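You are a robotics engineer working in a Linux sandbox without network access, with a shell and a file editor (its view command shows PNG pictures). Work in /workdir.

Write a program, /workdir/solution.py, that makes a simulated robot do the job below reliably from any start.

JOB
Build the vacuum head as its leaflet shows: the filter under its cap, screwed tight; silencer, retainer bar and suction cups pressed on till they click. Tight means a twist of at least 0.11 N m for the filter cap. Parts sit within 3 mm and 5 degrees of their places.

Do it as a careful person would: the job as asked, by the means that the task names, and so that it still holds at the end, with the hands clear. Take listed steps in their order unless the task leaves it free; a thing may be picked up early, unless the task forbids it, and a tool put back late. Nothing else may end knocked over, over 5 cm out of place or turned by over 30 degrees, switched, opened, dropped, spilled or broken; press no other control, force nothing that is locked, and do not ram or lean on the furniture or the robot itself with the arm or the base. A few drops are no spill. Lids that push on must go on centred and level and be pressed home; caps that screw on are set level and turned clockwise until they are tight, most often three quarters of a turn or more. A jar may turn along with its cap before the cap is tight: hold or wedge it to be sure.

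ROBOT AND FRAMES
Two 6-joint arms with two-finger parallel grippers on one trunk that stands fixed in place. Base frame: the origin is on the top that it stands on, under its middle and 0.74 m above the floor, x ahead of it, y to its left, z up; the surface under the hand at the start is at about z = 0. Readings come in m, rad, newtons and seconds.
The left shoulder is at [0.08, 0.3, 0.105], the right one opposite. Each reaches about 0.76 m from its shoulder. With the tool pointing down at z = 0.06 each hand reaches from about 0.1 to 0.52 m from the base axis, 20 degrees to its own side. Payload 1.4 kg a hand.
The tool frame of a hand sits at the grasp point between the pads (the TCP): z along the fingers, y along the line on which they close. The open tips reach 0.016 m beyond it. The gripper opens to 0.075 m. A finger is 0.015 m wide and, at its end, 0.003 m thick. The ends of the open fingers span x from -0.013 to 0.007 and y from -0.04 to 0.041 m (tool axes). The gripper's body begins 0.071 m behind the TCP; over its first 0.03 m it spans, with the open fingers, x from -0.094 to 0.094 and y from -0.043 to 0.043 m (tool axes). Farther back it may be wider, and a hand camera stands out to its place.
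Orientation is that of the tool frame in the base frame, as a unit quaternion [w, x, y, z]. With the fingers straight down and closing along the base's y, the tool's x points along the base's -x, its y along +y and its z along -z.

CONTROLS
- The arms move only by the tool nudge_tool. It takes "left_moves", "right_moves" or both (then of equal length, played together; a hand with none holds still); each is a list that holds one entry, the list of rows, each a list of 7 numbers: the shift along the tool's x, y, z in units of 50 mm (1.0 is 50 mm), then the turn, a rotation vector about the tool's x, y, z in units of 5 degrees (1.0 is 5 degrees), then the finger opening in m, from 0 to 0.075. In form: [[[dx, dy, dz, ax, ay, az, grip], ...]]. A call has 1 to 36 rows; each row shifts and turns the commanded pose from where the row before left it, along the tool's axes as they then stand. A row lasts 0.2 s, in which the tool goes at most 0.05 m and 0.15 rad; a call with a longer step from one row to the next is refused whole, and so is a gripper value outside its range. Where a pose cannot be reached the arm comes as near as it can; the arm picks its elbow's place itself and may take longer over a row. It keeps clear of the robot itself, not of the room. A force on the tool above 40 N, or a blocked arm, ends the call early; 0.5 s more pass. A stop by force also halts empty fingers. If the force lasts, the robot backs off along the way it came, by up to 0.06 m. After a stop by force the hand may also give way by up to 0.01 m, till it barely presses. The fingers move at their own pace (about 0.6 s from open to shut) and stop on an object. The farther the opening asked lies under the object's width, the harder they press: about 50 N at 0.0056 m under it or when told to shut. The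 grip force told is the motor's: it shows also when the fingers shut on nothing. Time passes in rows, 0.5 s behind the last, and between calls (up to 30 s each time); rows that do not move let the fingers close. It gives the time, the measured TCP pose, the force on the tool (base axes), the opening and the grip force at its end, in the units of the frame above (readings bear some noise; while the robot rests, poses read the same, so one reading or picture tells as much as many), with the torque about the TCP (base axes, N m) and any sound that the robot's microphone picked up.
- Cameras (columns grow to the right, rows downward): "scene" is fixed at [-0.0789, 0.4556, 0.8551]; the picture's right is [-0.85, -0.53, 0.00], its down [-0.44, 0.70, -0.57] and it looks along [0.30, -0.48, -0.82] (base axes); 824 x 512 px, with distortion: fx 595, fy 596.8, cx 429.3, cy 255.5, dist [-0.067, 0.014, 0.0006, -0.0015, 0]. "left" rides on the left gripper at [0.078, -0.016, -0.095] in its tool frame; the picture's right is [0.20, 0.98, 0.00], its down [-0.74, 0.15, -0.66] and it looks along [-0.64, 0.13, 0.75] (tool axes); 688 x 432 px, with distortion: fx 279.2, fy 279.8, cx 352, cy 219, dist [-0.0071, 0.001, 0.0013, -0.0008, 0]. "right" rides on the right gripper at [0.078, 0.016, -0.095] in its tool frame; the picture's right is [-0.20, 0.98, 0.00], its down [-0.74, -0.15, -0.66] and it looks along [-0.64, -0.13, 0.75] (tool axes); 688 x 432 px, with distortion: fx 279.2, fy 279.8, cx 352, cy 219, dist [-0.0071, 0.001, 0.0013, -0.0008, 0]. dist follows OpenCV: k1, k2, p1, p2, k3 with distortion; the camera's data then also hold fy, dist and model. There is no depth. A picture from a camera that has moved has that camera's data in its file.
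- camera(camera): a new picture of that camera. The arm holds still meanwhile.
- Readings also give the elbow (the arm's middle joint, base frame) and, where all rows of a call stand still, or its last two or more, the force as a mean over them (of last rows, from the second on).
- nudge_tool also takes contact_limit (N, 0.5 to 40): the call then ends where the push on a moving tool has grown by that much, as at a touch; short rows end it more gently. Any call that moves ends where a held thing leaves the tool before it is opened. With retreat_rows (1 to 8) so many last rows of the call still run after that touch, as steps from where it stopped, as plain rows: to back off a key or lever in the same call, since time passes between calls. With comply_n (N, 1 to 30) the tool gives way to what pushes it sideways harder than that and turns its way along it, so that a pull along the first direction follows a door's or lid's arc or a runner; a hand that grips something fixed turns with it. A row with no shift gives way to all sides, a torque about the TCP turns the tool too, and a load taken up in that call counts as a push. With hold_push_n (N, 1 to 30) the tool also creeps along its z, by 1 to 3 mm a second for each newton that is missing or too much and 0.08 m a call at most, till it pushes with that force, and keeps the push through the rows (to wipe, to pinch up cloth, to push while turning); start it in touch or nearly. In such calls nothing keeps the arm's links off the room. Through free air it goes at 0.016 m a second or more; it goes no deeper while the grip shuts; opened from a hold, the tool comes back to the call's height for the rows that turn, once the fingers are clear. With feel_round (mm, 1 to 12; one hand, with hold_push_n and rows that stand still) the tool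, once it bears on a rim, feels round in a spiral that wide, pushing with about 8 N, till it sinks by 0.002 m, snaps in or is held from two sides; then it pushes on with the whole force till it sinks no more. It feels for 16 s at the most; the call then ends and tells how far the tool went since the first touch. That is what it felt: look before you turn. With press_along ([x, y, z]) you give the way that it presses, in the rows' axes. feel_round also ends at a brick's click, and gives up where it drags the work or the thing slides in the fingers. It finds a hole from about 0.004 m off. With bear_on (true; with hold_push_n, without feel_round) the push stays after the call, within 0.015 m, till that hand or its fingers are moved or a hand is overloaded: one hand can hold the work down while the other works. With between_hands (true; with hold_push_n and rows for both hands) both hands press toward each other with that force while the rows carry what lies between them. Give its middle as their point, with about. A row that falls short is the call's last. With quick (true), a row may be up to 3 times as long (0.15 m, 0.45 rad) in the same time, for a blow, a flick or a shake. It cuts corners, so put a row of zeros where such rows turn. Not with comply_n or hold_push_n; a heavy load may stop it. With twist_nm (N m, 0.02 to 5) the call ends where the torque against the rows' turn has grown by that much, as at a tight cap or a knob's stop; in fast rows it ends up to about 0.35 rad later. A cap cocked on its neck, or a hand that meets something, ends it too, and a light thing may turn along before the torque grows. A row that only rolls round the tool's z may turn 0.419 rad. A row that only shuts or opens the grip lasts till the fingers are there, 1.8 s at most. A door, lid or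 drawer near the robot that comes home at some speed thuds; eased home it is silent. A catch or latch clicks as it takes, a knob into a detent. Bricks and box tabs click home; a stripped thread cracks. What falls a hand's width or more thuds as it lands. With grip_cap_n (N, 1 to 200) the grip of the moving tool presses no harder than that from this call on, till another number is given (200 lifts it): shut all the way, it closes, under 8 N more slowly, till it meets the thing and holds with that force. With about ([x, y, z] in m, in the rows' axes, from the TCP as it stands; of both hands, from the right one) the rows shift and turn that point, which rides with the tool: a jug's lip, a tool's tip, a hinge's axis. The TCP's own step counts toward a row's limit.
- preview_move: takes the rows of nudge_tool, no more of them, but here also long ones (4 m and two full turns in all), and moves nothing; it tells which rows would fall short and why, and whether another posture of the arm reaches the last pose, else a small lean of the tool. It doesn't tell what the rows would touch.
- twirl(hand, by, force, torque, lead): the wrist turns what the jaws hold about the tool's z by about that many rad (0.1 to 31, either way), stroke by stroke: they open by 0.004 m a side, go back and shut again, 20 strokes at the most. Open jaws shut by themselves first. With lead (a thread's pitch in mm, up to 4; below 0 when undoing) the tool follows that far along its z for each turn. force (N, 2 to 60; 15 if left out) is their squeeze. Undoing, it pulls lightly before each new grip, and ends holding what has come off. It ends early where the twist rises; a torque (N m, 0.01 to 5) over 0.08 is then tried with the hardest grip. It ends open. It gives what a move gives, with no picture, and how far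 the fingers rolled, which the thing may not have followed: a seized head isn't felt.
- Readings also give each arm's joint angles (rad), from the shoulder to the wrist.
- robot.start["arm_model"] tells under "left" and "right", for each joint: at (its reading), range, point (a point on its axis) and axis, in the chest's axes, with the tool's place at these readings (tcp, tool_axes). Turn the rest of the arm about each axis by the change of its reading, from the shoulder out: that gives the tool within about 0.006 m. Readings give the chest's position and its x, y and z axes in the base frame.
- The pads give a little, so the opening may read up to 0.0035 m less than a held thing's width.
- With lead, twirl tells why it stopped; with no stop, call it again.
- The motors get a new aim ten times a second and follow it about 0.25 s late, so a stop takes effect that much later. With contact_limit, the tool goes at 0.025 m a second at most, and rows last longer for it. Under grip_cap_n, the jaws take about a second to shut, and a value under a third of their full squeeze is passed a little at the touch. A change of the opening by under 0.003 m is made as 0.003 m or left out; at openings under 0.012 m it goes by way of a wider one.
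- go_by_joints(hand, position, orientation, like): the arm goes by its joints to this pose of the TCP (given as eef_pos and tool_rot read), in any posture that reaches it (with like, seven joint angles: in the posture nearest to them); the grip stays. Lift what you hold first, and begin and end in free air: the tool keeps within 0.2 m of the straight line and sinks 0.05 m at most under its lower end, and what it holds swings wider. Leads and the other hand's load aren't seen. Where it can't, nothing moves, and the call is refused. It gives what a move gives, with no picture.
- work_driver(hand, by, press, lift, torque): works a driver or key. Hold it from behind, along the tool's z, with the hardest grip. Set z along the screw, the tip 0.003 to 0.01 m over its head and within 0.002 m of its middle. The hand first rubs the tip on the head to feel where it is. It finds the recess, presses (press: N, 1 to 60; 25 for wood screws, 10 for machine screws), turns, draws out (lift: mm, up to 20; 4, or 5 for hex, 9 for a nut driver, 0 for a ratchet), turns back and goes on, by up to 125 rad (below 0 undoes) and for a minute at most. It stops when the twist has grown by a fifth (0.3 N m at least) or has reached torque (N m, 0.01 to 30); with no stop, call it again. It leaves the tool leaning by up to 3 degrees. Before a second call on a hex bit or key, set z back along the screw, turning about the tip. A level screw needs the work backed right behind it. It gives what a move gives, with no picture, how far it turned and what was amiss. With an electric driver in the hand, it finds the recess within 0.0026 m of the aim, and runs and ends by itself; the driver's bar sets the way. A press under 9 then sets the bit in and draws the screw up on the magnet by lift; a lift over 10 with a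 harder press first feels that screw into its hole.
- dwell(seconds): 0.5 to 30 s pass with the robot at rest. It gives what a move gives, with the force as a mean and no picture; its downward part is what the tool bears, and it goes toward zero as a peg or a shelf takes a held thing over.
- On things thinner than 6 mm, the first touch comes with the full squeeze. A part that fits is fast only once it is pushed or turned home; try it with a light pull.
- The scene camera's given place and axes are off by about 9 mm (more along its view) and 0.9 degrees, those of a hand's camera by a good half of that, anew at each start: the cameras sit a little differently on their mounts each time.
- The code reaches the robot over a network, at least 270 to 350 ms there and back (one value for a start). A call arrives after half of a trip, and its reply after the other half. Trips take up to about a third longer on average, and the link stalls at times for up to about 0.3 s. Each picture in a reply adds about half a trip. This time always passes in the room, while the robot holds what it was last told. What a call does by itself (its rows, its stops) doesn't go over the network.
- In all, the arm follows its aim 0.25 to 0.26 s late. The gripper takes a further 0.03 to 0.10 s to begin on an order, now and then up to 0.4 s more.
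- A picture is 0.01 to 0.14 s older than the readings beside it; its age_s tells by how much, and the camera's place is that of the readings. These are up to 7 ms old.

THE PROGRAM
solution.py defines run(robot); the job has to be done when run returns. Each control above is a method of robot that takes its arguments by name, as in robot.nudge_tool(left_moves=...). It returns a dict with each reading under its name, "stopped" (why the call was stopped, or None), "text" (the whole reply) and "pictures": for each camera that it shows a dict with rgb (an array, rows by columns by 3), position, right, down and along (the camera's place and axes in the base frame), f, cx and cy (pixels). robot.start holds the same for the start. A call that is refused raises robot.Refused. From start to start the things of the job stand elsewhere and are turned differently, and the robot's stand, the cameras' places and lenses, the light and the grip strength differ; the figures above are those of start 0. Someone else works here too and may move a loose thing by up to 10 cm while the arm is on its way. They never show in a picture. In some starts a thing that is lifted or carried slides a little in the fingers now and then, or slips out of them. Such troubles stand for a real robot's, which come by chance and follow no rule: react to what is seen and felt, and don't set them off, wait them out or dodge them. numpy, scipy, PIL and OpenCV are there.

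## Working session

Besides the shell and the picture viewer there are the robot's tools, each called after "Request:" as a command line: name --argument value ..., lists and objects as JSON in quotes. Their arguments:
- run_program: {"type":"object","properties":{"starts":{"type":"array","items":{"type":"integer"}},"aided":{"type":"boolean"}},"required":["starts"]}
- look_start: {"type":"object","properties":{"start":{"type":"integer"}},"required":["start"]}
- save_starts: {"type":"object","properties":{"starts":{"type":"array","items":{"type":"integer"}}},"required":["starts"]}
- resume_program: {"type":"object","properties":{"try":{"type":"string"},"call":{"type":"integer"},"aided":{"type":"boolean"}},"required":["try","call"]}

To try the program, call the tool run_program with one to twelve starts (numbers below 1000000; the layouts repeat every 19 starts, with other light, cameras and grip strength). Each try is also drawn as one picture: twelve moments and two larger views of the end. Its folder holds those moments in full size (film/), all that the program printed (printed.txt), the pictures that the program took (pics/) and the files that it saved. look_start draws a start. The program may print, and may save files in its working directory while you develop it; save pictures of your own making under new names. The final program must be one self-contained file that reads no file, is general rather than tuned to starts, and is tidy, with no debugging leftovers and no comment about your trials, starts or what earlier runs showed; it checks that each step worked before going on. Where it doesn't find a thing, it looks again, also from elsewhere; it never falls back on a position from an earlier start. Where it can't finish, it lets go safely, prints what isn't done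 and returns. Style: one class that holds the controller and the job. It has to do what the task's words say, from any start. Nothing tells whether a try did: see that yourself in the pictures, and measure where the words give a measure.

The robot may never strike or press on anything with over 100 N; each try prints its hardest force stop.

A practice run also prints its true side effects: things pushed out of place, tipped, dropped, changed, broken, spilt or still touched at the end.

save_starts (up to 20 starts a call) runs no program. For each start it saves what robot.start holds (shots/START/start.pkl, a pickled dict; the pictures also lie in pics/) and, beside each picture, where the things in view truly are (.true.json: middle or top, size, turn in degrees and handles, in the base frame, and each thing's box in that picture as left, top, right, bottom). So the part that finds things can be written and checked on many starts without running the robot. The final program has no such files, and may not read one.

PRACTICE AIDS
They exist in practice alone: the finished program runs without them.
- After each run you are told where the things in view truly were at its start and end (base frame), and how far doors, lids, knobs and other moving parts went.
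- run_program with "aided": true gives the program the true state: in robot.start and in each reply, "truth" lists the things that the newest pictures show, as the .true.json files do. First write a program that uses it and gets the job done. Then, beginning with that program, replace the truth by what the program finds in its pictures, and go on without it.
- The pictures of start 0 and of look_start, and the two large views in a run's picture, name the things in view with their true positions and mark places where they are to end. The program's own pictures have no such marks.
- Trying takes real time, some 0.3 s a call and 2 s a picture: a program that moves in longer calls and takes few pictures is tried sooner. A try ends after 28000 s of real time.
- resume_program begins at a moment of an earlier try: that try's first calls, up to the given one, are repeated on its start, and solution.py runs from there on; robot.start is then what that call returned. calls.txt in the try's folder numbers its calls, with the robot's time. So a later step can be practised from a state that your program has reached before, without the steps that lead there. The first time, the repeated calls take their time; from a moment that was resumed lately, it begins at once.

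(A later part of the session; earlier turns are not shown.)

```bash
cd /workdir; cat src/n_survey.py src/o_map.py src/p_plan.py
```

```text
    def look_from(self, hand, poses):
        """Takes a picture from the first of the poses to which there is a way, and keeps it; None if there is none."""
        if not any(self.travel(hand, pose) for pose in poses):
            return None
        self.views.append(self.photograph(hand))
        return self.views[-1]

    def park(self, hand):
        pose = hand_pose((0.22, 0.42 * SIDE[hand], 0.17), 0.4 * SIDE[hand], 10 * DEG)
        return row_size(self.tool(hand), pose, 0.02) < 1 or self.travel(hand, pose)

    def sight_body(self, view):
        """Uses a view for the calibration if the body shows well in it."""
        return self.note_sighting(view, self.track_body(view))

    def find_body(self, views):
        """Finds the body in the views, near its last place or else anywhere, and calibrates with them."""
        for find, enough in ((self.track_body, 70), (self.search_body, 150))[not self.body_places:]:
            fit = max(map(find, views), key=lambda fit: (fit.quality > 0.65) * fit.quality * min(fit.count, 300))
            if fit.quality > 0.65 and fit.count > enough:
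                break
        else:
            require(False, "the body is nowhere to be seen")
        self.body_places.append(level(fit.pose, 0.0))
        for _ in range(3):
            views = [view for view in views if not self.sight_body(view)]
            if self.sightings:
                self.calibrate()

    def circle_body(self, hand):
        """Looks at the body with many postures of the arm, which shows the errors of its joints."""
        centre = self.body[:3, 3] + TOP * UP
        bearing = np.arctan2(centre[1] - SHOULDER[1] * SIDE[hand], centre[0] - SHOULDER[0])
        for pitch, swing, roll, distance in CIRCLING:
            aim = hand_pose(centre, bearing + swing * DEG, pitch * DEG) @ turn("z", roll * DEG)
            poses = np.array([aim @ shift(x, y, -distance - back) for back in (0, 0.02, -0.02)
                              for x, y in ((0.03, 0), (0.06, 0), (0.03, 0.04), (0.03, -0.04), (0.0, 0))])
            gaps = self.clearance(hand, poses, FULL_OPENING, self.obstacles(), other=self.other_balls(hand))
            poses = poses[(self.slack(hand, poses) > 0.03) & (gaps > 0.025) & (poses[:, 2, 3] > 0.11)]
            view = self.look_from(hand, poses[:1])
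            if view is not None and self.sight_body(view):
                self.calibrate()

    def survey(self, wide=False):
        """Looks over the bench with both hands, calibrates them and finds what is on it."""
        first, spots = not self.body_places, np.array(SURVEY + SURVEY_BEHIND * wide)
        spots += [0.015, 0.015, 0.005, 12, 4] * self.random.uniform(-1, 1, spots.shape) * bool(self.views)
        self.views = []
        for hand, side in SIDE.items():
            if self.views or not first:
                self.park(OTHER[hand])
            if not self.held[hand]:
                self.set_grip(hand, FULL_OPENING)
            views = [self.look_from(hand, [hand_pose((x, y * side, z - sink), heading * side * DEG, pitch * DEG)
                                           for sink in (0, 0.015, 0.03)]) for x, y, z, heading, pitch in spots]
            require(any(views), "the way is blocked")
            if first:
                self.fit_mount(hand, [view for view in views if view])
        for view in self.views:
            self.locate(view)
        self.find_body(self.views)
        for hand in ("right", "left")[:2 * first]:
            self.park(OTHER[hand])
            self.circle_body(hand)
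        self.map_bench(self.views)
        self.outdated = False

    def map_bench(self, views):
        """Finds the leaflets, the shirts, the boards and all loose parts in the views."""
        self.parts = [part for part in self.parts if part.hand or part.mounted]
        self.boards, self.cloth = [], []
        views = [shades for hand in SIDE
                 for shades in with_shades([self.part_view(view) for view in views if view.hand == hand])]
        votes = vote(views)
        self.leaflets = find_leaflets(votes)
        self.cloth = find_cloth(votes, self.leaflets)
        solids = [self.leaflets, *self.cloth, *[placed(self.body, solid) for solid in BODY_SOLIDS]]
        self.boards = find_boards(votes, views, solids)
        solids += [placed(board.pose, solid) for board in self.boards for solid in (*board.kind.solids, LABEL)]
        for offset in SEARCH_SHIFTS:
            shirts = [] if offset[2] else [solid - [0, 0, 0, 0.003] for solid in self.cloth]
            if len(self.parts) < len(STEPS):
                self.seek_parts(views, solids + BASES, [self.leaflets, *shirts], shift(*offset))

    def seek_parts(self, views, solids, masks, frame):
        """Adds the missing parts that rest on a frame's floor outside the solids and show beside the masks."""
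        back = inverse(frame)

        def in_frame(screens):
            return [changed(view, pose=back @ view.pose,
                            blockers=[placed(back, solid) for solid in self.part_view(view).blockers + screens])
                    for view in views]

        votes = vote(in_frame(masks))
        for kind in (BAR, CAP, CUP, STEM, SILENCER, FILTER):
            missing = sum(step.kind is kind for step in STEPS) - sum(part.kind is kind for part in self.parts)
            if missing:
                known = [placed(self.part_pose(part), solid) for part in self.parts for solid in part.kind.solids]
                share = carved(votes[kind.name], [placed(back, solid) for solid in solids + known], 0.001)
                poses = find_parts(kind, share, in_frame([]), missing, lambda pose: self.doubt(kind, frame @ pose))
                self.parts += [Record(kind=kind, pose=frame @ pose, hand=None, mounted=False, step=None)
                               for pose in poses]

    def doubt(self, kind, pose):
        """What speaks against a part lying so: that it would sink in or float, or that it was sought there in vain."""
        balls, bench = move_balls(pose, kind.balls), self.obstacles()
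        floors = [bench.solids[0], *[placed(board.pose, SLAB) for board in self.boards]]
        support = min(solid_gap(balls, bench.solids), ball_gap(balls, bench.balls))
        return (float(solid_gap(balls, floors) < -0.006 or support > 0.01)
                + 0.2 * sum(np.linalg.norm(middle_of(kind, pose) - blank) < 0.015 for blank in self.blanks))

    def loose_parts(self, kind):
        """The parts of a kind that lie about; looks over the bench anew, and then farther afield, if need be."""
        def known():
            return [part for part in self.parts if part.kind is kind and not part.mounted and not part.hand]

        if self.outdated:
            self.survey()
        if not known():
            self.survey(wide=True)
        require(known(), "it is nowhere to be seen")
        return known()

    def forget(self, part):
        self.parts = [other for other in self.parts if other is not part]
        self.outdated = True


    # ------------------------------------------------------------ choosing grasps

    def grasp_scores(self, hand, part, pose, rise, room, grasps=None, give=0.0):
        """Rates the tool at each (turn, grasp) of a part with this pose, which is also raised by rise.

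        Gives the tool poses and their scores, which are minus infinity where the hand does not reach or
        does not fit with its fingers open by room.
        """
        grasps = grasps or part.kind.grasps
        tools = pose @ part.kind.turns[:, None] @ grasps.poses
        stations = np.array([tools, tools @ shift(z=-STAND_OFF), shift(z=rise) @ tools])
        slack, gaps = np.full(tools.shape[:2], -1.0), np.full(tools.shape[:2], -1.0)
        likely = (np.abs(tools[..., 2, 1]) < 0.2) & (tools[..., 2, 2] < -0.2)
        likely[likely] = arm_joints(hand, stations[:, likely])[1].min(0) > -0.12
        if likely.any():
            slack[likely] = self.slack(hand, stations[:, likely]).min(0)
        bench = self.obstacles([part], give)
        for width in np.unique(grasps.widths):
            chosen = (slack > 0.015) & (grasps.widths == width)
            for station in stations[:2]:
                if chosen.any():
                    found = self.clearance(hand, station[chosen], width + room, bench)
                    gaps[chosen] = np.where(gaps[chosen] < 0, found, np.minimum(gaps[chosen], found))
                    chosen &= gaps > 0.001
        scores = (np.minimum(gaps, 0.006) / 0.004 + np.minimum(slack, 0.15) / 0.15 + grasps.overlaps / 0.01
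                  + 1.5 * -tools[..., 2, 2] - 3 * np.abs(tools[..., 2, 1]))
        return tools, np.where(gaps > 0.001, scores, -np.inf)

    def seating_scores(self, hand, part, step, grasps=None):
        return self.grasp_scores(hand, part, self.body @ step.seat, step.entry + 3 * HOVER, RELEASE_ROOM, grasps)

    def present_grasp(self, part):
        return Record(poses=inverse(part.pose)[None], overlaps=np.zeros(1),
                      widths=np.array([max(self.opening(part.hand), part.width)]))

    def pairings(self, kind, giver, grasps, giving, taking):
        """Tries random pairs of grasps for a handover, given the scores of the giver's and the taker's grasps.

        Gives the indices of the giver's and the taker's grasp, the taker's pose on the part and the pair's score.
        """
        if not (np.isfinite(giving).any() and np.isfinite(taking).any()):
            return np.zeros(0, int), np.zeros(0, int), np.zeros((0, 4, 4)), np.zeros(0)
        first, second = (self.random.choice(np.flatnonzero(np.isfinite(scores)), 4000) for scores in (giving, taking))
        poses = kind.turns[self.random.integers(len(kind.turns), size=4000)] @ kind.grasps.poses[second]
        relative = inverse(grasps.poses)[first] @ poses
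        widths = np.rint(np.c_[grasps.widths[first], kind.grasps.widths[second] + PICK_ROOM] / MM).astype(int)
        scores = np.full(len(poses), -np.inf)
        for pair in np.unique(widths, axis=0):
            chosen = np.flatnonzero((widths == pair).all(1) & (relative[:, 2, 2] < 0.4))
            shapes = hand_shape(giver, pair[0]), hand_shape(OTHER[giver], pair[1])
            for chunk in np.array_split(chosen, len(chosen) // 200 + 1):
                fingers, bodies = hand_gaps(*shapes, relative[chunk])
                scores[chunk] = np.where((fingers > 0.003) & (bodies > 0.015), taking[second[chunk]]
                                         + np.minimum(fingers, 0.008) / 0.004 + np.minimum(bodies, 0.04) / 0.04, -np.inf)
        order = np.argsort(-scores)[:np.isfinite(scores).sum()]
        return first[order], second[order], poses[order], scores[order]

    def grasp_worths(self, part, step, favoured=None):
        """Yields, for no, one and two handovers, how well each grasp of each hand leads to the seat.

        The search for handovers dwells on the grasps whose favoured scores are finite.
        """
        grasps = part.kind.grasps
        worth = {hand: self.seating_scores(hand, part, step)[1].max(0) for hand in SIDE}
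        yield worth
        for _ in range(2):
            passed = {hand: worth[hand].copy() for hand in SIDE}
            for hand in SIDE:
                for giving in (grasps.widths, favoured[hand] if favoured else grasps.widths):
                    first, _, _, scores = self.pairings(part.kind, hand, grasps, giving, worth[OTHER[hand]])
                    np.maximum.at(passed[hand], first, scores - 5)
            worth = passed
            yield worth

    def choose_pick(self, parts, step=None):
        """The best (part, hand, tool pose on the part, width) to begin the step with, or just to lift; or None."""
        for room, give in ((PICK_ROOM, 0.0), (PICK_ROOM, 0.005), (RELEASE_ROOM, 0.009), (RELEASE_ROOM, 0.02)):
            picks = [(part, hand, self.grasp_scores(hand, part, part.pose, 0.03, room, give=give)[1])
                     for part, hand in product(parts, SIDE)]
            feasible = {hand: np.max([pick[2] for pick in picks if pick[1] == hand], (0, 1)) for hand in SIDE}
            if np.isfinite(list(feasible.values())).any():
                break
        else:
            return None
        for _, _, scores in picks:
            scores += self.setbacks * (self.random.uniform(0, 0.3, scores.shape) + self.random.uniform(0, 0.5))
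        for worth in chain(self.grasp_worths(parts[0], step, feasible) if step else [], [dict.fromkeys(SIDE, 0.0)]):
            part, hand, scores = max(picks, key=lambda pick: (pick[2] + worth[pick[1]]).max())
            if np.isfinite((scores + worth[hand]).max()):
                k, grasp = np.unravel_index((scores + worth[hand]).argmax(), scores.shape)
                grasps = part.kind.grasps
                return part, hand, part.kind.turns[k] @ grasps.poses[grasp], grasps.widths[grasp], room

    def handover_choices(self, part, step):
        """Yields ways to hand a part over: the giver's pose, the taker's pose on the part and the width there."""
        giver, taker, count = part.hand, OTHER[part.hand], 6000
        places = shift(*self.random.uniform([0.18, -0.12, 0.08], [0.36, 0.12, 0.22], (count, 3)).T)
        places[:, :3, :3] = Rotation.random(count, self.random).as_matrix()
        bench = self.obstacles()
        places = places[self.slack(giver, places) > 0.1]
        places = places[self.clearance(giver, places, self.opening(giver), bench, self.load_balls(giver)) > 0.025]
        for worth in self.grasp_worths(part, step):
            _, grasps, poses, _ = self.pairings(part.kind, giver, self.present_grasp(part), np.zeros(1), worth[taker])
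            for grasp, pose in zip(grasps[:40], poses):
                width = part.kind.grasps.widths[grasp]
                tools = np.array([places @ part.pose @ pose @ shift(z=-back) for back in (0, STAND_OFF)])
                slack = self.slack(taker, tools).min(0)
                for k in np.argsort(2 * places[:, 2, 3] - np.minimum(slack, 0.25) + (slack < 0.1))[:8]:
                    links = [link_balls(hand, arm_joints(hand, tool)[0])
                             for hand, tool in ((giver, places[k]), (taker, tools[0, k]))]
                    if (slack[k] > 0.1 and ball_gap(*links) > 0.03
                            and self.clearance(taker, tools[:, k], width + PICK_ROOM, bench).min() > 0.02):
                        yield places[k], pose, width
                        break
```

```bash
cd /workdir; cat src/q_align.py src/r_carry.py src/e_parts.py
```

```text
    # ------------------------------------------------------------ lining up

    def anchored_view(self, hand):
        """A new picture whose camera pose is taken from the body; notices if the body has been moved."""
        view = self.photograph(hand)
        fit = fit_outline([self.body_view(view)], body_outline, self.body, [0.0015] * 3 + [0.005] * 3, (5, 3, 2, 2))
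        view.anchored = fit.quality > 0.6 and fit.count > 30
        if view.anchored:
            view.fix = inverse(view.tool) @ self.body @ inverse(fit.pose) @ view.tool
            self.locate(view)
        elif fit.count > 60 and fit.quality < 0.5:
            fit = self.track_body(view)
            if fit.quality < 0.65:
                fit = self.search_body(self.body_view(view))
            require(fit.quality > 0.4, "the body is no longer there")
            if fit.quality > 0.65 and row_size(self.body, level(fit.pose, 0.0), 0.003) > 1:
                self.body_places.append(level(fit.pose, 0.0))
                require(False, "the body has been moved")
        return view

    def watch(self, hand, part, keep_off):
        """Takes a hand to where its camera sees a part from beside the other hand, clear of the other's poses."""
        point, other = self.part_pose(part)[:3, 3], OTHER[hand]
        heading, pitch, roll, distance, down, side = self.random.uniform(
            [0, -0.3, -2, 0.11, -0.65, -0.4], [2 * np.pi, 1.2, 2, 0.3, -0.25, 0.4], (5000, 6)).T
        ways = unit(np.c_[down, side + 0.13 * SIDE[hand], np.ones(len(side))])
        poses = (hand_pose(point, heading, pitch) @ turn("z", roll)
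                 @ shift(*-(self.mount[hand][:3, 3] + distance[:, None] * ways).T))
        poses = poses[self.slack(hand, poses) > 0.04]
        if len(poses):
            poses = poses[self.clearance(hand, poses, self.opening(hand), self.obstacles(),
                                         other=self.other_balls(hand, keep_off)) > 0.016]
        hands = [placed(self.tool(other), solid) for solid in hand_shape(other, round(self.opening(other) / MM)).solids]
        solids = self.part_view(Record(hands=hands), part).blockers
        spots = point + corners([-0.005, 0.005], [-0.005, 0.005], [0, 0.006])
        scores = [(0.1 + abs(unit(eye - point) @ self.tool(other)[:3, 1])) / np.linalg.norm(eye - point)
                  * (1 - hidden(spots, eye, solids).mean()) for eye in (poses @ self.mount[hand])[:, :3, 3]]
        order = np.argsort(scores)[::-1]
        return any(self.travel(hand, poses[order[rank]]) for rank in (0, 1, 3, 7, 15, 31) if rank < len(order))

    def fit_held(self, part, views, wobble):
        """Finds how a part lies in the fingers; the first view is that of the hand that holds it."""
        tool, shaded = views[0].tool, [self.part_view(view, part) for view in views]
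        spread = [0.003, 0.0006, 0.003, 0.01, 0.06, 0.01]
        fit = fit_part(shaded, part.kind, tool @ part.pose, tool, spread, wobble)
        if fit.quality < 0.7:
            slips = [tool @ shift(x, 0, z) @ turn("y", angle * DEG) @ part.pose
                     for x, z, angle in product((-0.005, 0, 0.005), (-0.004, 0, 0.006), (-20, 0, 20))]
            fits = [fit_part(shaded, part.kind, pose, tool, spread, wobble, (8, 5, 3, 2)) for pose in slips]
            rival = max(fits, key=lambda other: other.quality * other.count)
            if rival.quality * rival.count > 1.15 * fit.quality * fit.count:
                fit = fit_part(shaded, part.kind, rival.pose, tool, spread, wobble)
        if fit.quality > 0.4:
            part.pose = inverse(tool) @ fit.pose
        return fit.quality > 0.4

    def line_up(self, part, goal, depth, hands):
        """Brings a held part to a pose, depth above its seat, till the hands' pictures show it there; gives its pose."""
        hand, spots = part.hand, part.kind.balls[:, :3]
        for moves in range(6):
            views = [self.anchored_view(looker) for looker in hands]
            self.check_hold(hand)
            require(self.fit_held(part, views, 0.0002), "it does not show in the fingers")
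            now = views[0].tool @ part.pose
            wanted = shift(*goal[:3, 3] - now[:3, 3]) @ righted(now, UP)
            if not part.kind.round:
                wanted = min(goal @ part.kind.turns, key=lambda pose: -pose[:3, 0] @ now[:3, 0])
            miss = apply(wanted, spots) - apply(now, spots)
            allowed = 0.0004 + 0.0001 * moves + 0.02 * spots[:, 2]
            if moves == 5 or (np.linalg.norm(miss[:, :2], axis=1) < allowed).all() and abs(miss[:, 2].mean()) < 0.003:
                return now
            tool = wanted @ inverse(now) @ self.tool(hand)
            lowering = shift(z=np.array([0, -depth]))
            gaps = self.clearance(hand, lowering @ wanted @ inverse(part.pose), self.opening(hand), self.obstacles(),
                                  other=self.other_balls(hand))
            require(gaps.min() > -0.003 and self.slack(hand, lowering @ tool).min() > -0.02
                    and angle_between(now[:3, 2], UP) < 12 * DEG, "it has shifted in the fingers")
            self.follow(hand, [shift(z=0.005) @ tool], 0.01, rest=0, ending=self.swing_in(hand, shift(z=0.005) @ tool)
                        + list(self.as_read(hand, shift(z=np.array([0.0025, 0, 0])) @ tool)))

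    # ------------------------------------------------------------ picking and carrying

    def go(self, hand, goal, onward=()):
        """Travels to a pose, with the other hand out of the way if need be, and checks the load."""
        other = OTHER[hand]
        arrived = self.travel(hand, goal, onward)
        if not arrived and not self.reading["stopped"] and not self.held[other] and self.park(other):
            arrived = self.travel(hand, goal, onward)
        self.check_hold(hand)
        require(arrived, "the way is blocked")

    def check_hold(self, hand):
        part = self.held[hand]
        if part and self.reading["stopped"]:
            self.set_grip(hand, 0.0)
        if part and self.opening(hand) < 0.004:
            self.held[hand] = None
            self.forget(part)
            require(False, "it slipped out of the fingers")

    def take(self, hand, part, tool, grasp, width):
        """Feels its way to a pose and takes over a part that it has in that grasp there; else backs off."""
        opening = self.grip[hand]
        self.slide(hand, tool @ shift(z=-0.02), 0.02, rest=0)
        stopped = self.slide(hand, tool, 0.006, contact_limit=7)
        if not stopped or np.linalg.norm((self.felt_tool(hand) - tool)[:3, 3]) < 0.003:
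            self.set_grip(hand, 0.0, part.kind.squeeze)
            if 0.45 * width < self.opening(hand) < width + 0.006:
                part.hand, part.pose, part.width = hand, inverse(grasp), width
                self.held[hand] = part
                return True
        self.back_off(hand, opening)
        return False

    def back_off(self, hand, opening):
        """Opens the fingers and draws them back along their length."""
        self.set_grip(hand, opening)
        self.held[hand] = None
        self.slide(hand, self.tool(hand) @ shift(z=-STAND_OFF), rest=0)

    def pick(self, part, hand, grasp, width, room):
        self.park(OTHER[hand])
        self.set_grip(hand, width + room)
        self.go(hand, part.pose @ grasp @ shift(z=-STAND_OFF), [part.pose @ grasp])
        fit = fit_part([self.part_view(self.photograph(hand), part)], part.kind, part.pose, np.eye(4),
                       [0.003, 0.003, 0.001, 0.02, 0.02, 0.05], 0.0001)
        if fit.quality > 0.6:
            part.pose = fit.pose
        if fit.quality < 0.4 or not self.take(hand, part, part.pose @ grasp, grasp, width):
            self.blanks.append(middle_of(part.kind, part.pose))
            self.forget(part)
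            require(False, "it is no longer there" if fit.quality < 0.4 else "the fingers did not get hold of it")
        self.slide(hand, shift(z=0.03) @ self.tool(hand), 0.01)
        self.check_hold(hand)

    def hand_over(self, part, step):
        giver, taker = part.hand, OTHER[part.hand]
        self.park(taker)
        for _, (place, grasp, width) in zip(range(4), self.handover_choices(part, step)):
            self.go(giver, place)
            self.set_grip(taker, width + PICK_ROOM)
            tool = self.part_pose(part) @ grasp
            if self.travel(taker, tool @ shift(z=-STAND_OFF), [tool]):
                break
        else:
            require(False, "there is no way to hand it over")
        views, expected = [self.photograph(giver), self.photograph(taker)], self.part_pose(part)
        self.check_hold(giver)
        require(self.fit_held(part, views, 0.0007), "it does not show in the fingers")
        pose = views[0].tool @ part.pose
        fit = fit_part([self.part_view(views[1], part)], part.kind, pose, pose, [0.0012] * 3 + [0.01] * 3, 0.0001)
        pose = fit.pose if fit.quality > 0.4 else pose
        require(np.linalg.norm((pose @ grasp - expected @ grasp)[:3, 3]) < 0.006, "it has slid in the fingers")
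        require(self.take(taker, part, pose @ grasp, grasp, width), "the other hand did not get hold of it")
        self.back_off(giver, self.opening(giver) + PICK_ROOM)
        self.check_hold(taker)

    def set_down(self, part):
        """Lowers a held part onto a free spot of the table, in as steady an attitude as it can, and lets go."""
        hand, bench, count = part.hand, self.obstacles(), 3000
        self.park(OTHER[hand])
        spots = np.c_[self.random.uniform([0.18, -0.4], [0.4, 0.4], (count, 2)), np.full(count, 0.004)]
        points = np.c_[spots, np.zeros(count)][:, None]
        room = np.minimum(solid_gap(points, bench.solids[1:]), ball_gap(points, bench.balls)) - part.kind.radius
        tools = (shift(*spots.T) @ turn("z", self.random.uniform(-np.pi, np.pi, count))
                 @ turn("y", np.pi + self.random.uniform(-0.5, 0.5, count)))
        load = move_balls(tools, self.load_balls(hand))
        lowest = np.minimum((load[..., 2] - load[..., 3]).min(1), tools[:, 2, 3] - FINGERTIP - 0.003)
        tools = shift(z=-lowest) @ tools
        upright = np.abs((tools @ part.pose)[:, 2, 2])
        scores = (np.minimum(room, 0.05) / 0.03 - np.minimum(np.arccos(upright), np.arcsin(upright) + 0.1)
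                  - 2 * np.linalg.norm(spots[:, :2] - [0.3, self.tool(hand)[1, 3]], axis=1))
        scores[self.slack(hand, np.array([tools, shift(z=0.05) @ tools])).min(0) < 0.03] = -np.inf
        for k in np.argsort(-scores)[:40]:
            if (np.isfinite(scores[k]) and self.clearance(hand, tools[[k]], part.width + PICK_ROOM, bench)[0] > 0.002
                    and self.travel(hand, shift(z=0.05) @ tools[k], tools[[k]])):
                self.slide(hand, tools[k], 0.006, contact_limit=4)
                self.back_off(hand, self.opening(hand) + PICK_ROOM)
                return self.forget(part)
            self.check_hold(hand)
        require(False, "there is nowhere to put it down")

    def make_room(self, part):
        """Takes a loose neighbour that is in the way of a part to a free spot."""
        neighbours = [other for other in self.parts if other is not part and not other.mounted
                      and np.linalg.norm(other.pose[:3, 3] - part.pose[:3, 3]) < 0.12]
        for other in sorted(neighbours, key=lambda other: np.linalg.norm(other.pose[:3, 3] - part.pose[:3, 3])):
            choice = self.choose_pick([other])
            if choice:
                self.pick(*choice)
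                return self.set_down(other)
        self.outdated = True
        require(False, "no hand can get at it")

    def fetch(self, step):
        """Gets a part for the step into a hand that can seat it; gives the part and the tool's pose at the seat."""
        for _ in range(6):
            part = self.in_hand
            if part and part.kind is step.kind:
                tools, scores = self.seating_scores(part.hand, part, step, self.present_grasp(part))
                if np.isfinite(scores.max()):
                    return part, tools[scores.argmax(), 0]
                self.hand_over(part, step)
            elif part:
                self.set_down(part)
            else:
                parts = self.loose_parts(step.kind)
                choice = self.choose_pick(parts, step)
                if choice:
                    self.pick(*choice)
                else:
                    self.make_room(parts[0])
        require(False, "no hand can bring it to its place")

# ---------------------------------------------------------------- parts

def fit_part(views, kind, pose, axes, spread, wobble, reaches=(8, 6, 4, 3, 2, 2)):
    """Fits a part's pose; spread is its uncertainty at its middle, along and round the axes of another pose."""
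    frame = shift(*middle_of(kind, pose) - axes[:3, 3]) @ axes
    inner = inverse(frame) @ pose
    fit = fit_outline(views, moved_outline(kind.outline, inner), frame, spread, reaches, wobble=wobble)
    fit.pose = fit.pose @ inner
    return fit


def middle_of(kind, pose):
    return pose[..., :3, 3] + kind.length / 2 * pose[..., :3, 2]


def ring_balls(radius, z, x=0.0, y=0.0):
    points = circle_edge(x, y, z, radius, int(radius / 0.001) + 3)[0]
    return np.c_[points, np.zeros(len(points))]


def side_grasps(candidates, balls):
    """Yields (tool pose, width, overlap) for the (tool pose, width, contact line) in which the pads hold enough."""
    for pose, width, (start, end) in candidates:
        solids = hand_shape("left", round(width / MM)).solids
        line = apply(inverse(pose), np.linspace(start, end, 60)) + [0, width / 2 + MM, 0]
        overlap = np.mean(distance_to(solids[0], line) < 0) * np.linalg.norm(np.subtract(end, start))
        if overlap > 0.0075 and solid_gap(move_balls(inverse(pose), balls), solids) > -0.0008:
            yield pose, width, min(overlap, 0.018)


def end_grasps(length):
    """Yields the grasps that hold a round part between its two ends."""
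    for roll, depth in product((-90, 90), (0.005, 0.008, 0.011)):
        yield hand_pose((0, 0, length / 2), 0.0, 90 * DEG) @ turn("z", roll * DEG) @ shift(0.002, 0, -depth), length, 0.0


def grasp_table(grasps):
    poses, widths, overlaps = (np.array(column) for column in zip(*grasps))
    return Record(poses=poses, widths=widths, overlaps=overlaps)


def outside(solids, points, margin=0.0):
    """Which points are farther than the margin from all the solids."""
    return np.all([distance_to(solid, points) > margin for solid in solids], 0)


def scatter(solids, balls):
    """Random points inside the solids, and random points of a shell round them."""
    points = np.random.default_rng(0).uniform(balls[:, :3].min(0) - 0.015, balls[:, :3].max(0) + 0.015, (12000, 3))
    return points[~outside(solids, points, -MM)], points[outside(solids, points, 0.002) & ~outside(solids, points, 0.007)]


def round_kind(name, look, squeeze, profile, zones, holes=(), two_ended=False, lit_depth=1.0):
    """A round part with z from its lower end; zones (low, high, radius) may be gripped. All in mm."""
    profile, zones = np.array(profile) * MM, np.array(zones) * MM
    length = profile[-1, 0]
    heights = np.arange(0.004, length, 0.005)
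    radii = np.min([np.interp(heights + offset, *profile.T) for offset in (-0.002, 0, 0.002)], 0)
    balls = np.vstack([np.c_[np.outer(heights, UP), np.min([radii, heights, length - heights], 0)],
                       *[ring_balls(radius, z) for z, radius in profile[[0, profile[:, 1].argmax(), -1]]]])
    candidates = [(hand_pose(height * UP, 0.0, tilt * DEG) @ shift(0.001, 0, -depth), 2 * radius, (low * UP, high * UP))
                  for (low, high, radius), tilt, depth in product(zones, range(-165, 181, 15), (0.003, 0.0105))
                  for height in np.arange(low + 0.002, high, 0.004)]
    solids = [hull(prism(max(first[1], second[1]), first[0], second[0]))
              for first, second in zip(profile, profile[1:]) if second[0] - first[0] > 0.002]
    return Record(name=name, look=look, squeeze=squeeze, length=length, radius=profile[:, 1].max(), balls=balls, solids=solids,
                  outline=round_outline(profile, look, [(z * MM, r * MM, facing) for z, r, facing in holes]),
                  grasps=grasp_table([*side_grasps(candidates, balls), *end_grasps(length)]), turns=turn("z", np.arange(24) * 15 * DEG),
                  round=True, two_ended=two_ended, template=scatter(solids, balls), lit_depth=lit_depth)


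def bar_kind():
    xs, ys, length = (-0.067, 0.067), (-0.016, 0.016), 0.011
    balls = np.vstack([beads((-0.063, y, z), (0.063, y, z), 0.004, 0.009) for y in (-0.012, 0, 0.012)
                       for z in (0.004, 0.007)])
    candidates = [(hand_pose((x, 0, 0.005), 0.0, tilt * DEG) @ shift(0.001, 0, -depth), 0.032,
                   ((xs[0], 0, 0.006), (xs[1], 0, 0.006)))
                  for x, tilt, depth in product(np.arange(-4, 5) * 0.014, range(-45, 46, 15), (0.007, 0.0105))]
    outline = edge_model([(box_edge(xs, ys, length, 0.004), ORANGE, -1), (box_edge(xs, ys, 0.0, 0.004), ORANGE, 1),
                          *[(circle_edge(x, 0, length, 0.0066, 14), DARK, 0) for x, _ in STEM_HOLES]])
    grasps, solids = grasp_table(side_grasps(candidates, balls)), [hull(corners(xs, ys, [0, length]))]
    grasps.overlaps -= 0.5 * np.abs(apply(grasps.poses, [[0, 0, 0.009]])[:, 0, 0])
    return Record(name="retainer bar", look=ORANGE, squeeze=45, length=length, radius=0.069, balls=balls,
                  outline=outline, solids=solids, template=scatter(solids, balls), lit_depth=1.0,
                  grasps=grasps, turns=turn("z", np.array([0, np.pi])),
                  round=False, two_ended=True)


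FILTER = round_kind("filter", ANY, 18, [(0, 8), (1, 9), (33, 9), (34, 8)], [(1, 33, 9)],
                    [(0, 8.4, -1), (34, 8.4, 1)], two_ended=True, lit_depth=0.009)
CAP = round_kind("filter cap", GREEN, 22, [(0, 16.6), (38.2, 16.6), (41, 13.8)], [(0, 38, 16.6)], [(0, 13, -1)])
SILENCER = round_kind("silencer", DARK, 35, [(0, 4.7), (1, 5.7), (11, 5.7), (11, 9.5), (43.4, 9.5), (44.9, 8)],
                      [(11, 43, 9.7), (0, 11, 5.7)])
STEM = round_kind("stem", BRASS, 35, [(0, 4.1), (0.8, 4.9), (15, 4.9), (15, 8.5), (17.6, 8.5), (17.6, 6), (43.9, 6),
                                  (45.4, 4.8), (45.4, 3.5), (51.6, 3.5), (52.9, 2.5)], [(18, 44, 6), (1, 15, 4.9)])
CUP = round_kind("suction cup", BLUE, 18, [(0, 8.1), (9.6, 8.1), (11.8, 10.3), (14.4, 8.1), (16.9, 10.3), (19.4, 8.1),
                                       (24, 10.6)], [(11, 24, 10.4), (0, 10, 8.1)])
BAR = bar_kind()


def step(kind, place, height, entry, rest=0.0, caught=0.006, play=0.0007, snaps=False):
    """A part's seat on the body.

    The part meets its mate entry above the seat and rests loosely at rest above the seat. It has been caught by
    its mate when it is within caught of that, which it is if it comes down within about play of its axis.
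    """
    return Record(kind=kind, seat=shift(*place, height), entry=entry, rest=rest, caught=caught, play=play, snaps=snaps)


STEPS = [step(FILTER, COLLAR, TOP, 0.012), step(CAP, COLLAR, TOP, 0.034, 0.005, 0.0035, 0.0004),
         step(SILENCER, SILENCER_HOLE, 0.054, 0.011, 0.0015, 0.005, snaps=True),
         *[step(STEM, hole, 0.05, 0.015) for hole in STEM_HOLES],
         step(BAR, (0, STEM_HOLES[0][1]), PAD_TOP, 0.0335, 0.0015, snaps=True),
         *[step(CUP, hole, 0.0954, 0.0076, 0.0045, snaps=True) for hole in STEM_HOLES]]

SLAB = hull(corners([-0.1, 0.1], [-0.07, 0.07], [-0.01, 0.008]))
SLAB_EDGES = [(box_edge((-0.1, 0.1), (-0.07, 0.07), 0.008, 0.008), ANY, 0),
              (box_edge((-0.055, 0.055), (-0.0675, -0.056), 0.008, 0.006), BRIGHT, 0)]
LABEL = hull(corners([-0.055, 0.055], [-0.0675, -0.056], [0, 0.016]))
RACK = hull(corners([-0.09, 0.09], [-0.04, -0.016], [0, 0.026]))
STEM_BOARD = Record(
    solids=[SLAB, RACK], dark_spots=[(x, -0.028) for x in np.arange(-0.08, 0.081, 0.016)],
    balls=np.vstack([beads((x, 0.012, 0.011), (x, 0.058, 0.011), 0.0035, 0.006) for x in (-0.028, 0.028)]),
    outline=edge_model(SLAB_EDGES + [(box_edge((-0.09, 0.09), (-0.04, -0.016), 0.026, 0.006), ANY, 0)],
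                       [RACK + [0, 0, 0, MM]]))
PINS = [(x, -0.028) for x in (-0.072, -0.024, 0.024, 0.072)]
CUP_BOARD = Record(
    solids=[SLAB], dark_spots=PINS + [(x + dx, 0.032) for x in (-0.064, 0.064) for dx in (-0.008, 0, 0.008)],
    balls=np.vstack([ring_balls(0.012, 0.012, -0.064, 0.032) + [0, 0, 0, 0.003], [[0.064, 0.032, 0.01, 0.01]],
                     ring_balls(0.008, 0.018, 0.064, 0.032) + [0, 0, 0, 0.0025], [[*pin, 0.012, 0.0035] for pin in PINS]]),
    outline=edge_model(SLAB_EDGES + [(circle_edge(-0.064, 0.032, 0.014, 0.0135, 40), DARK, -1),
                                     (circle_edge(0.064, 0.032, 0.02, 0.01, 40), DARK, -1)]))
```

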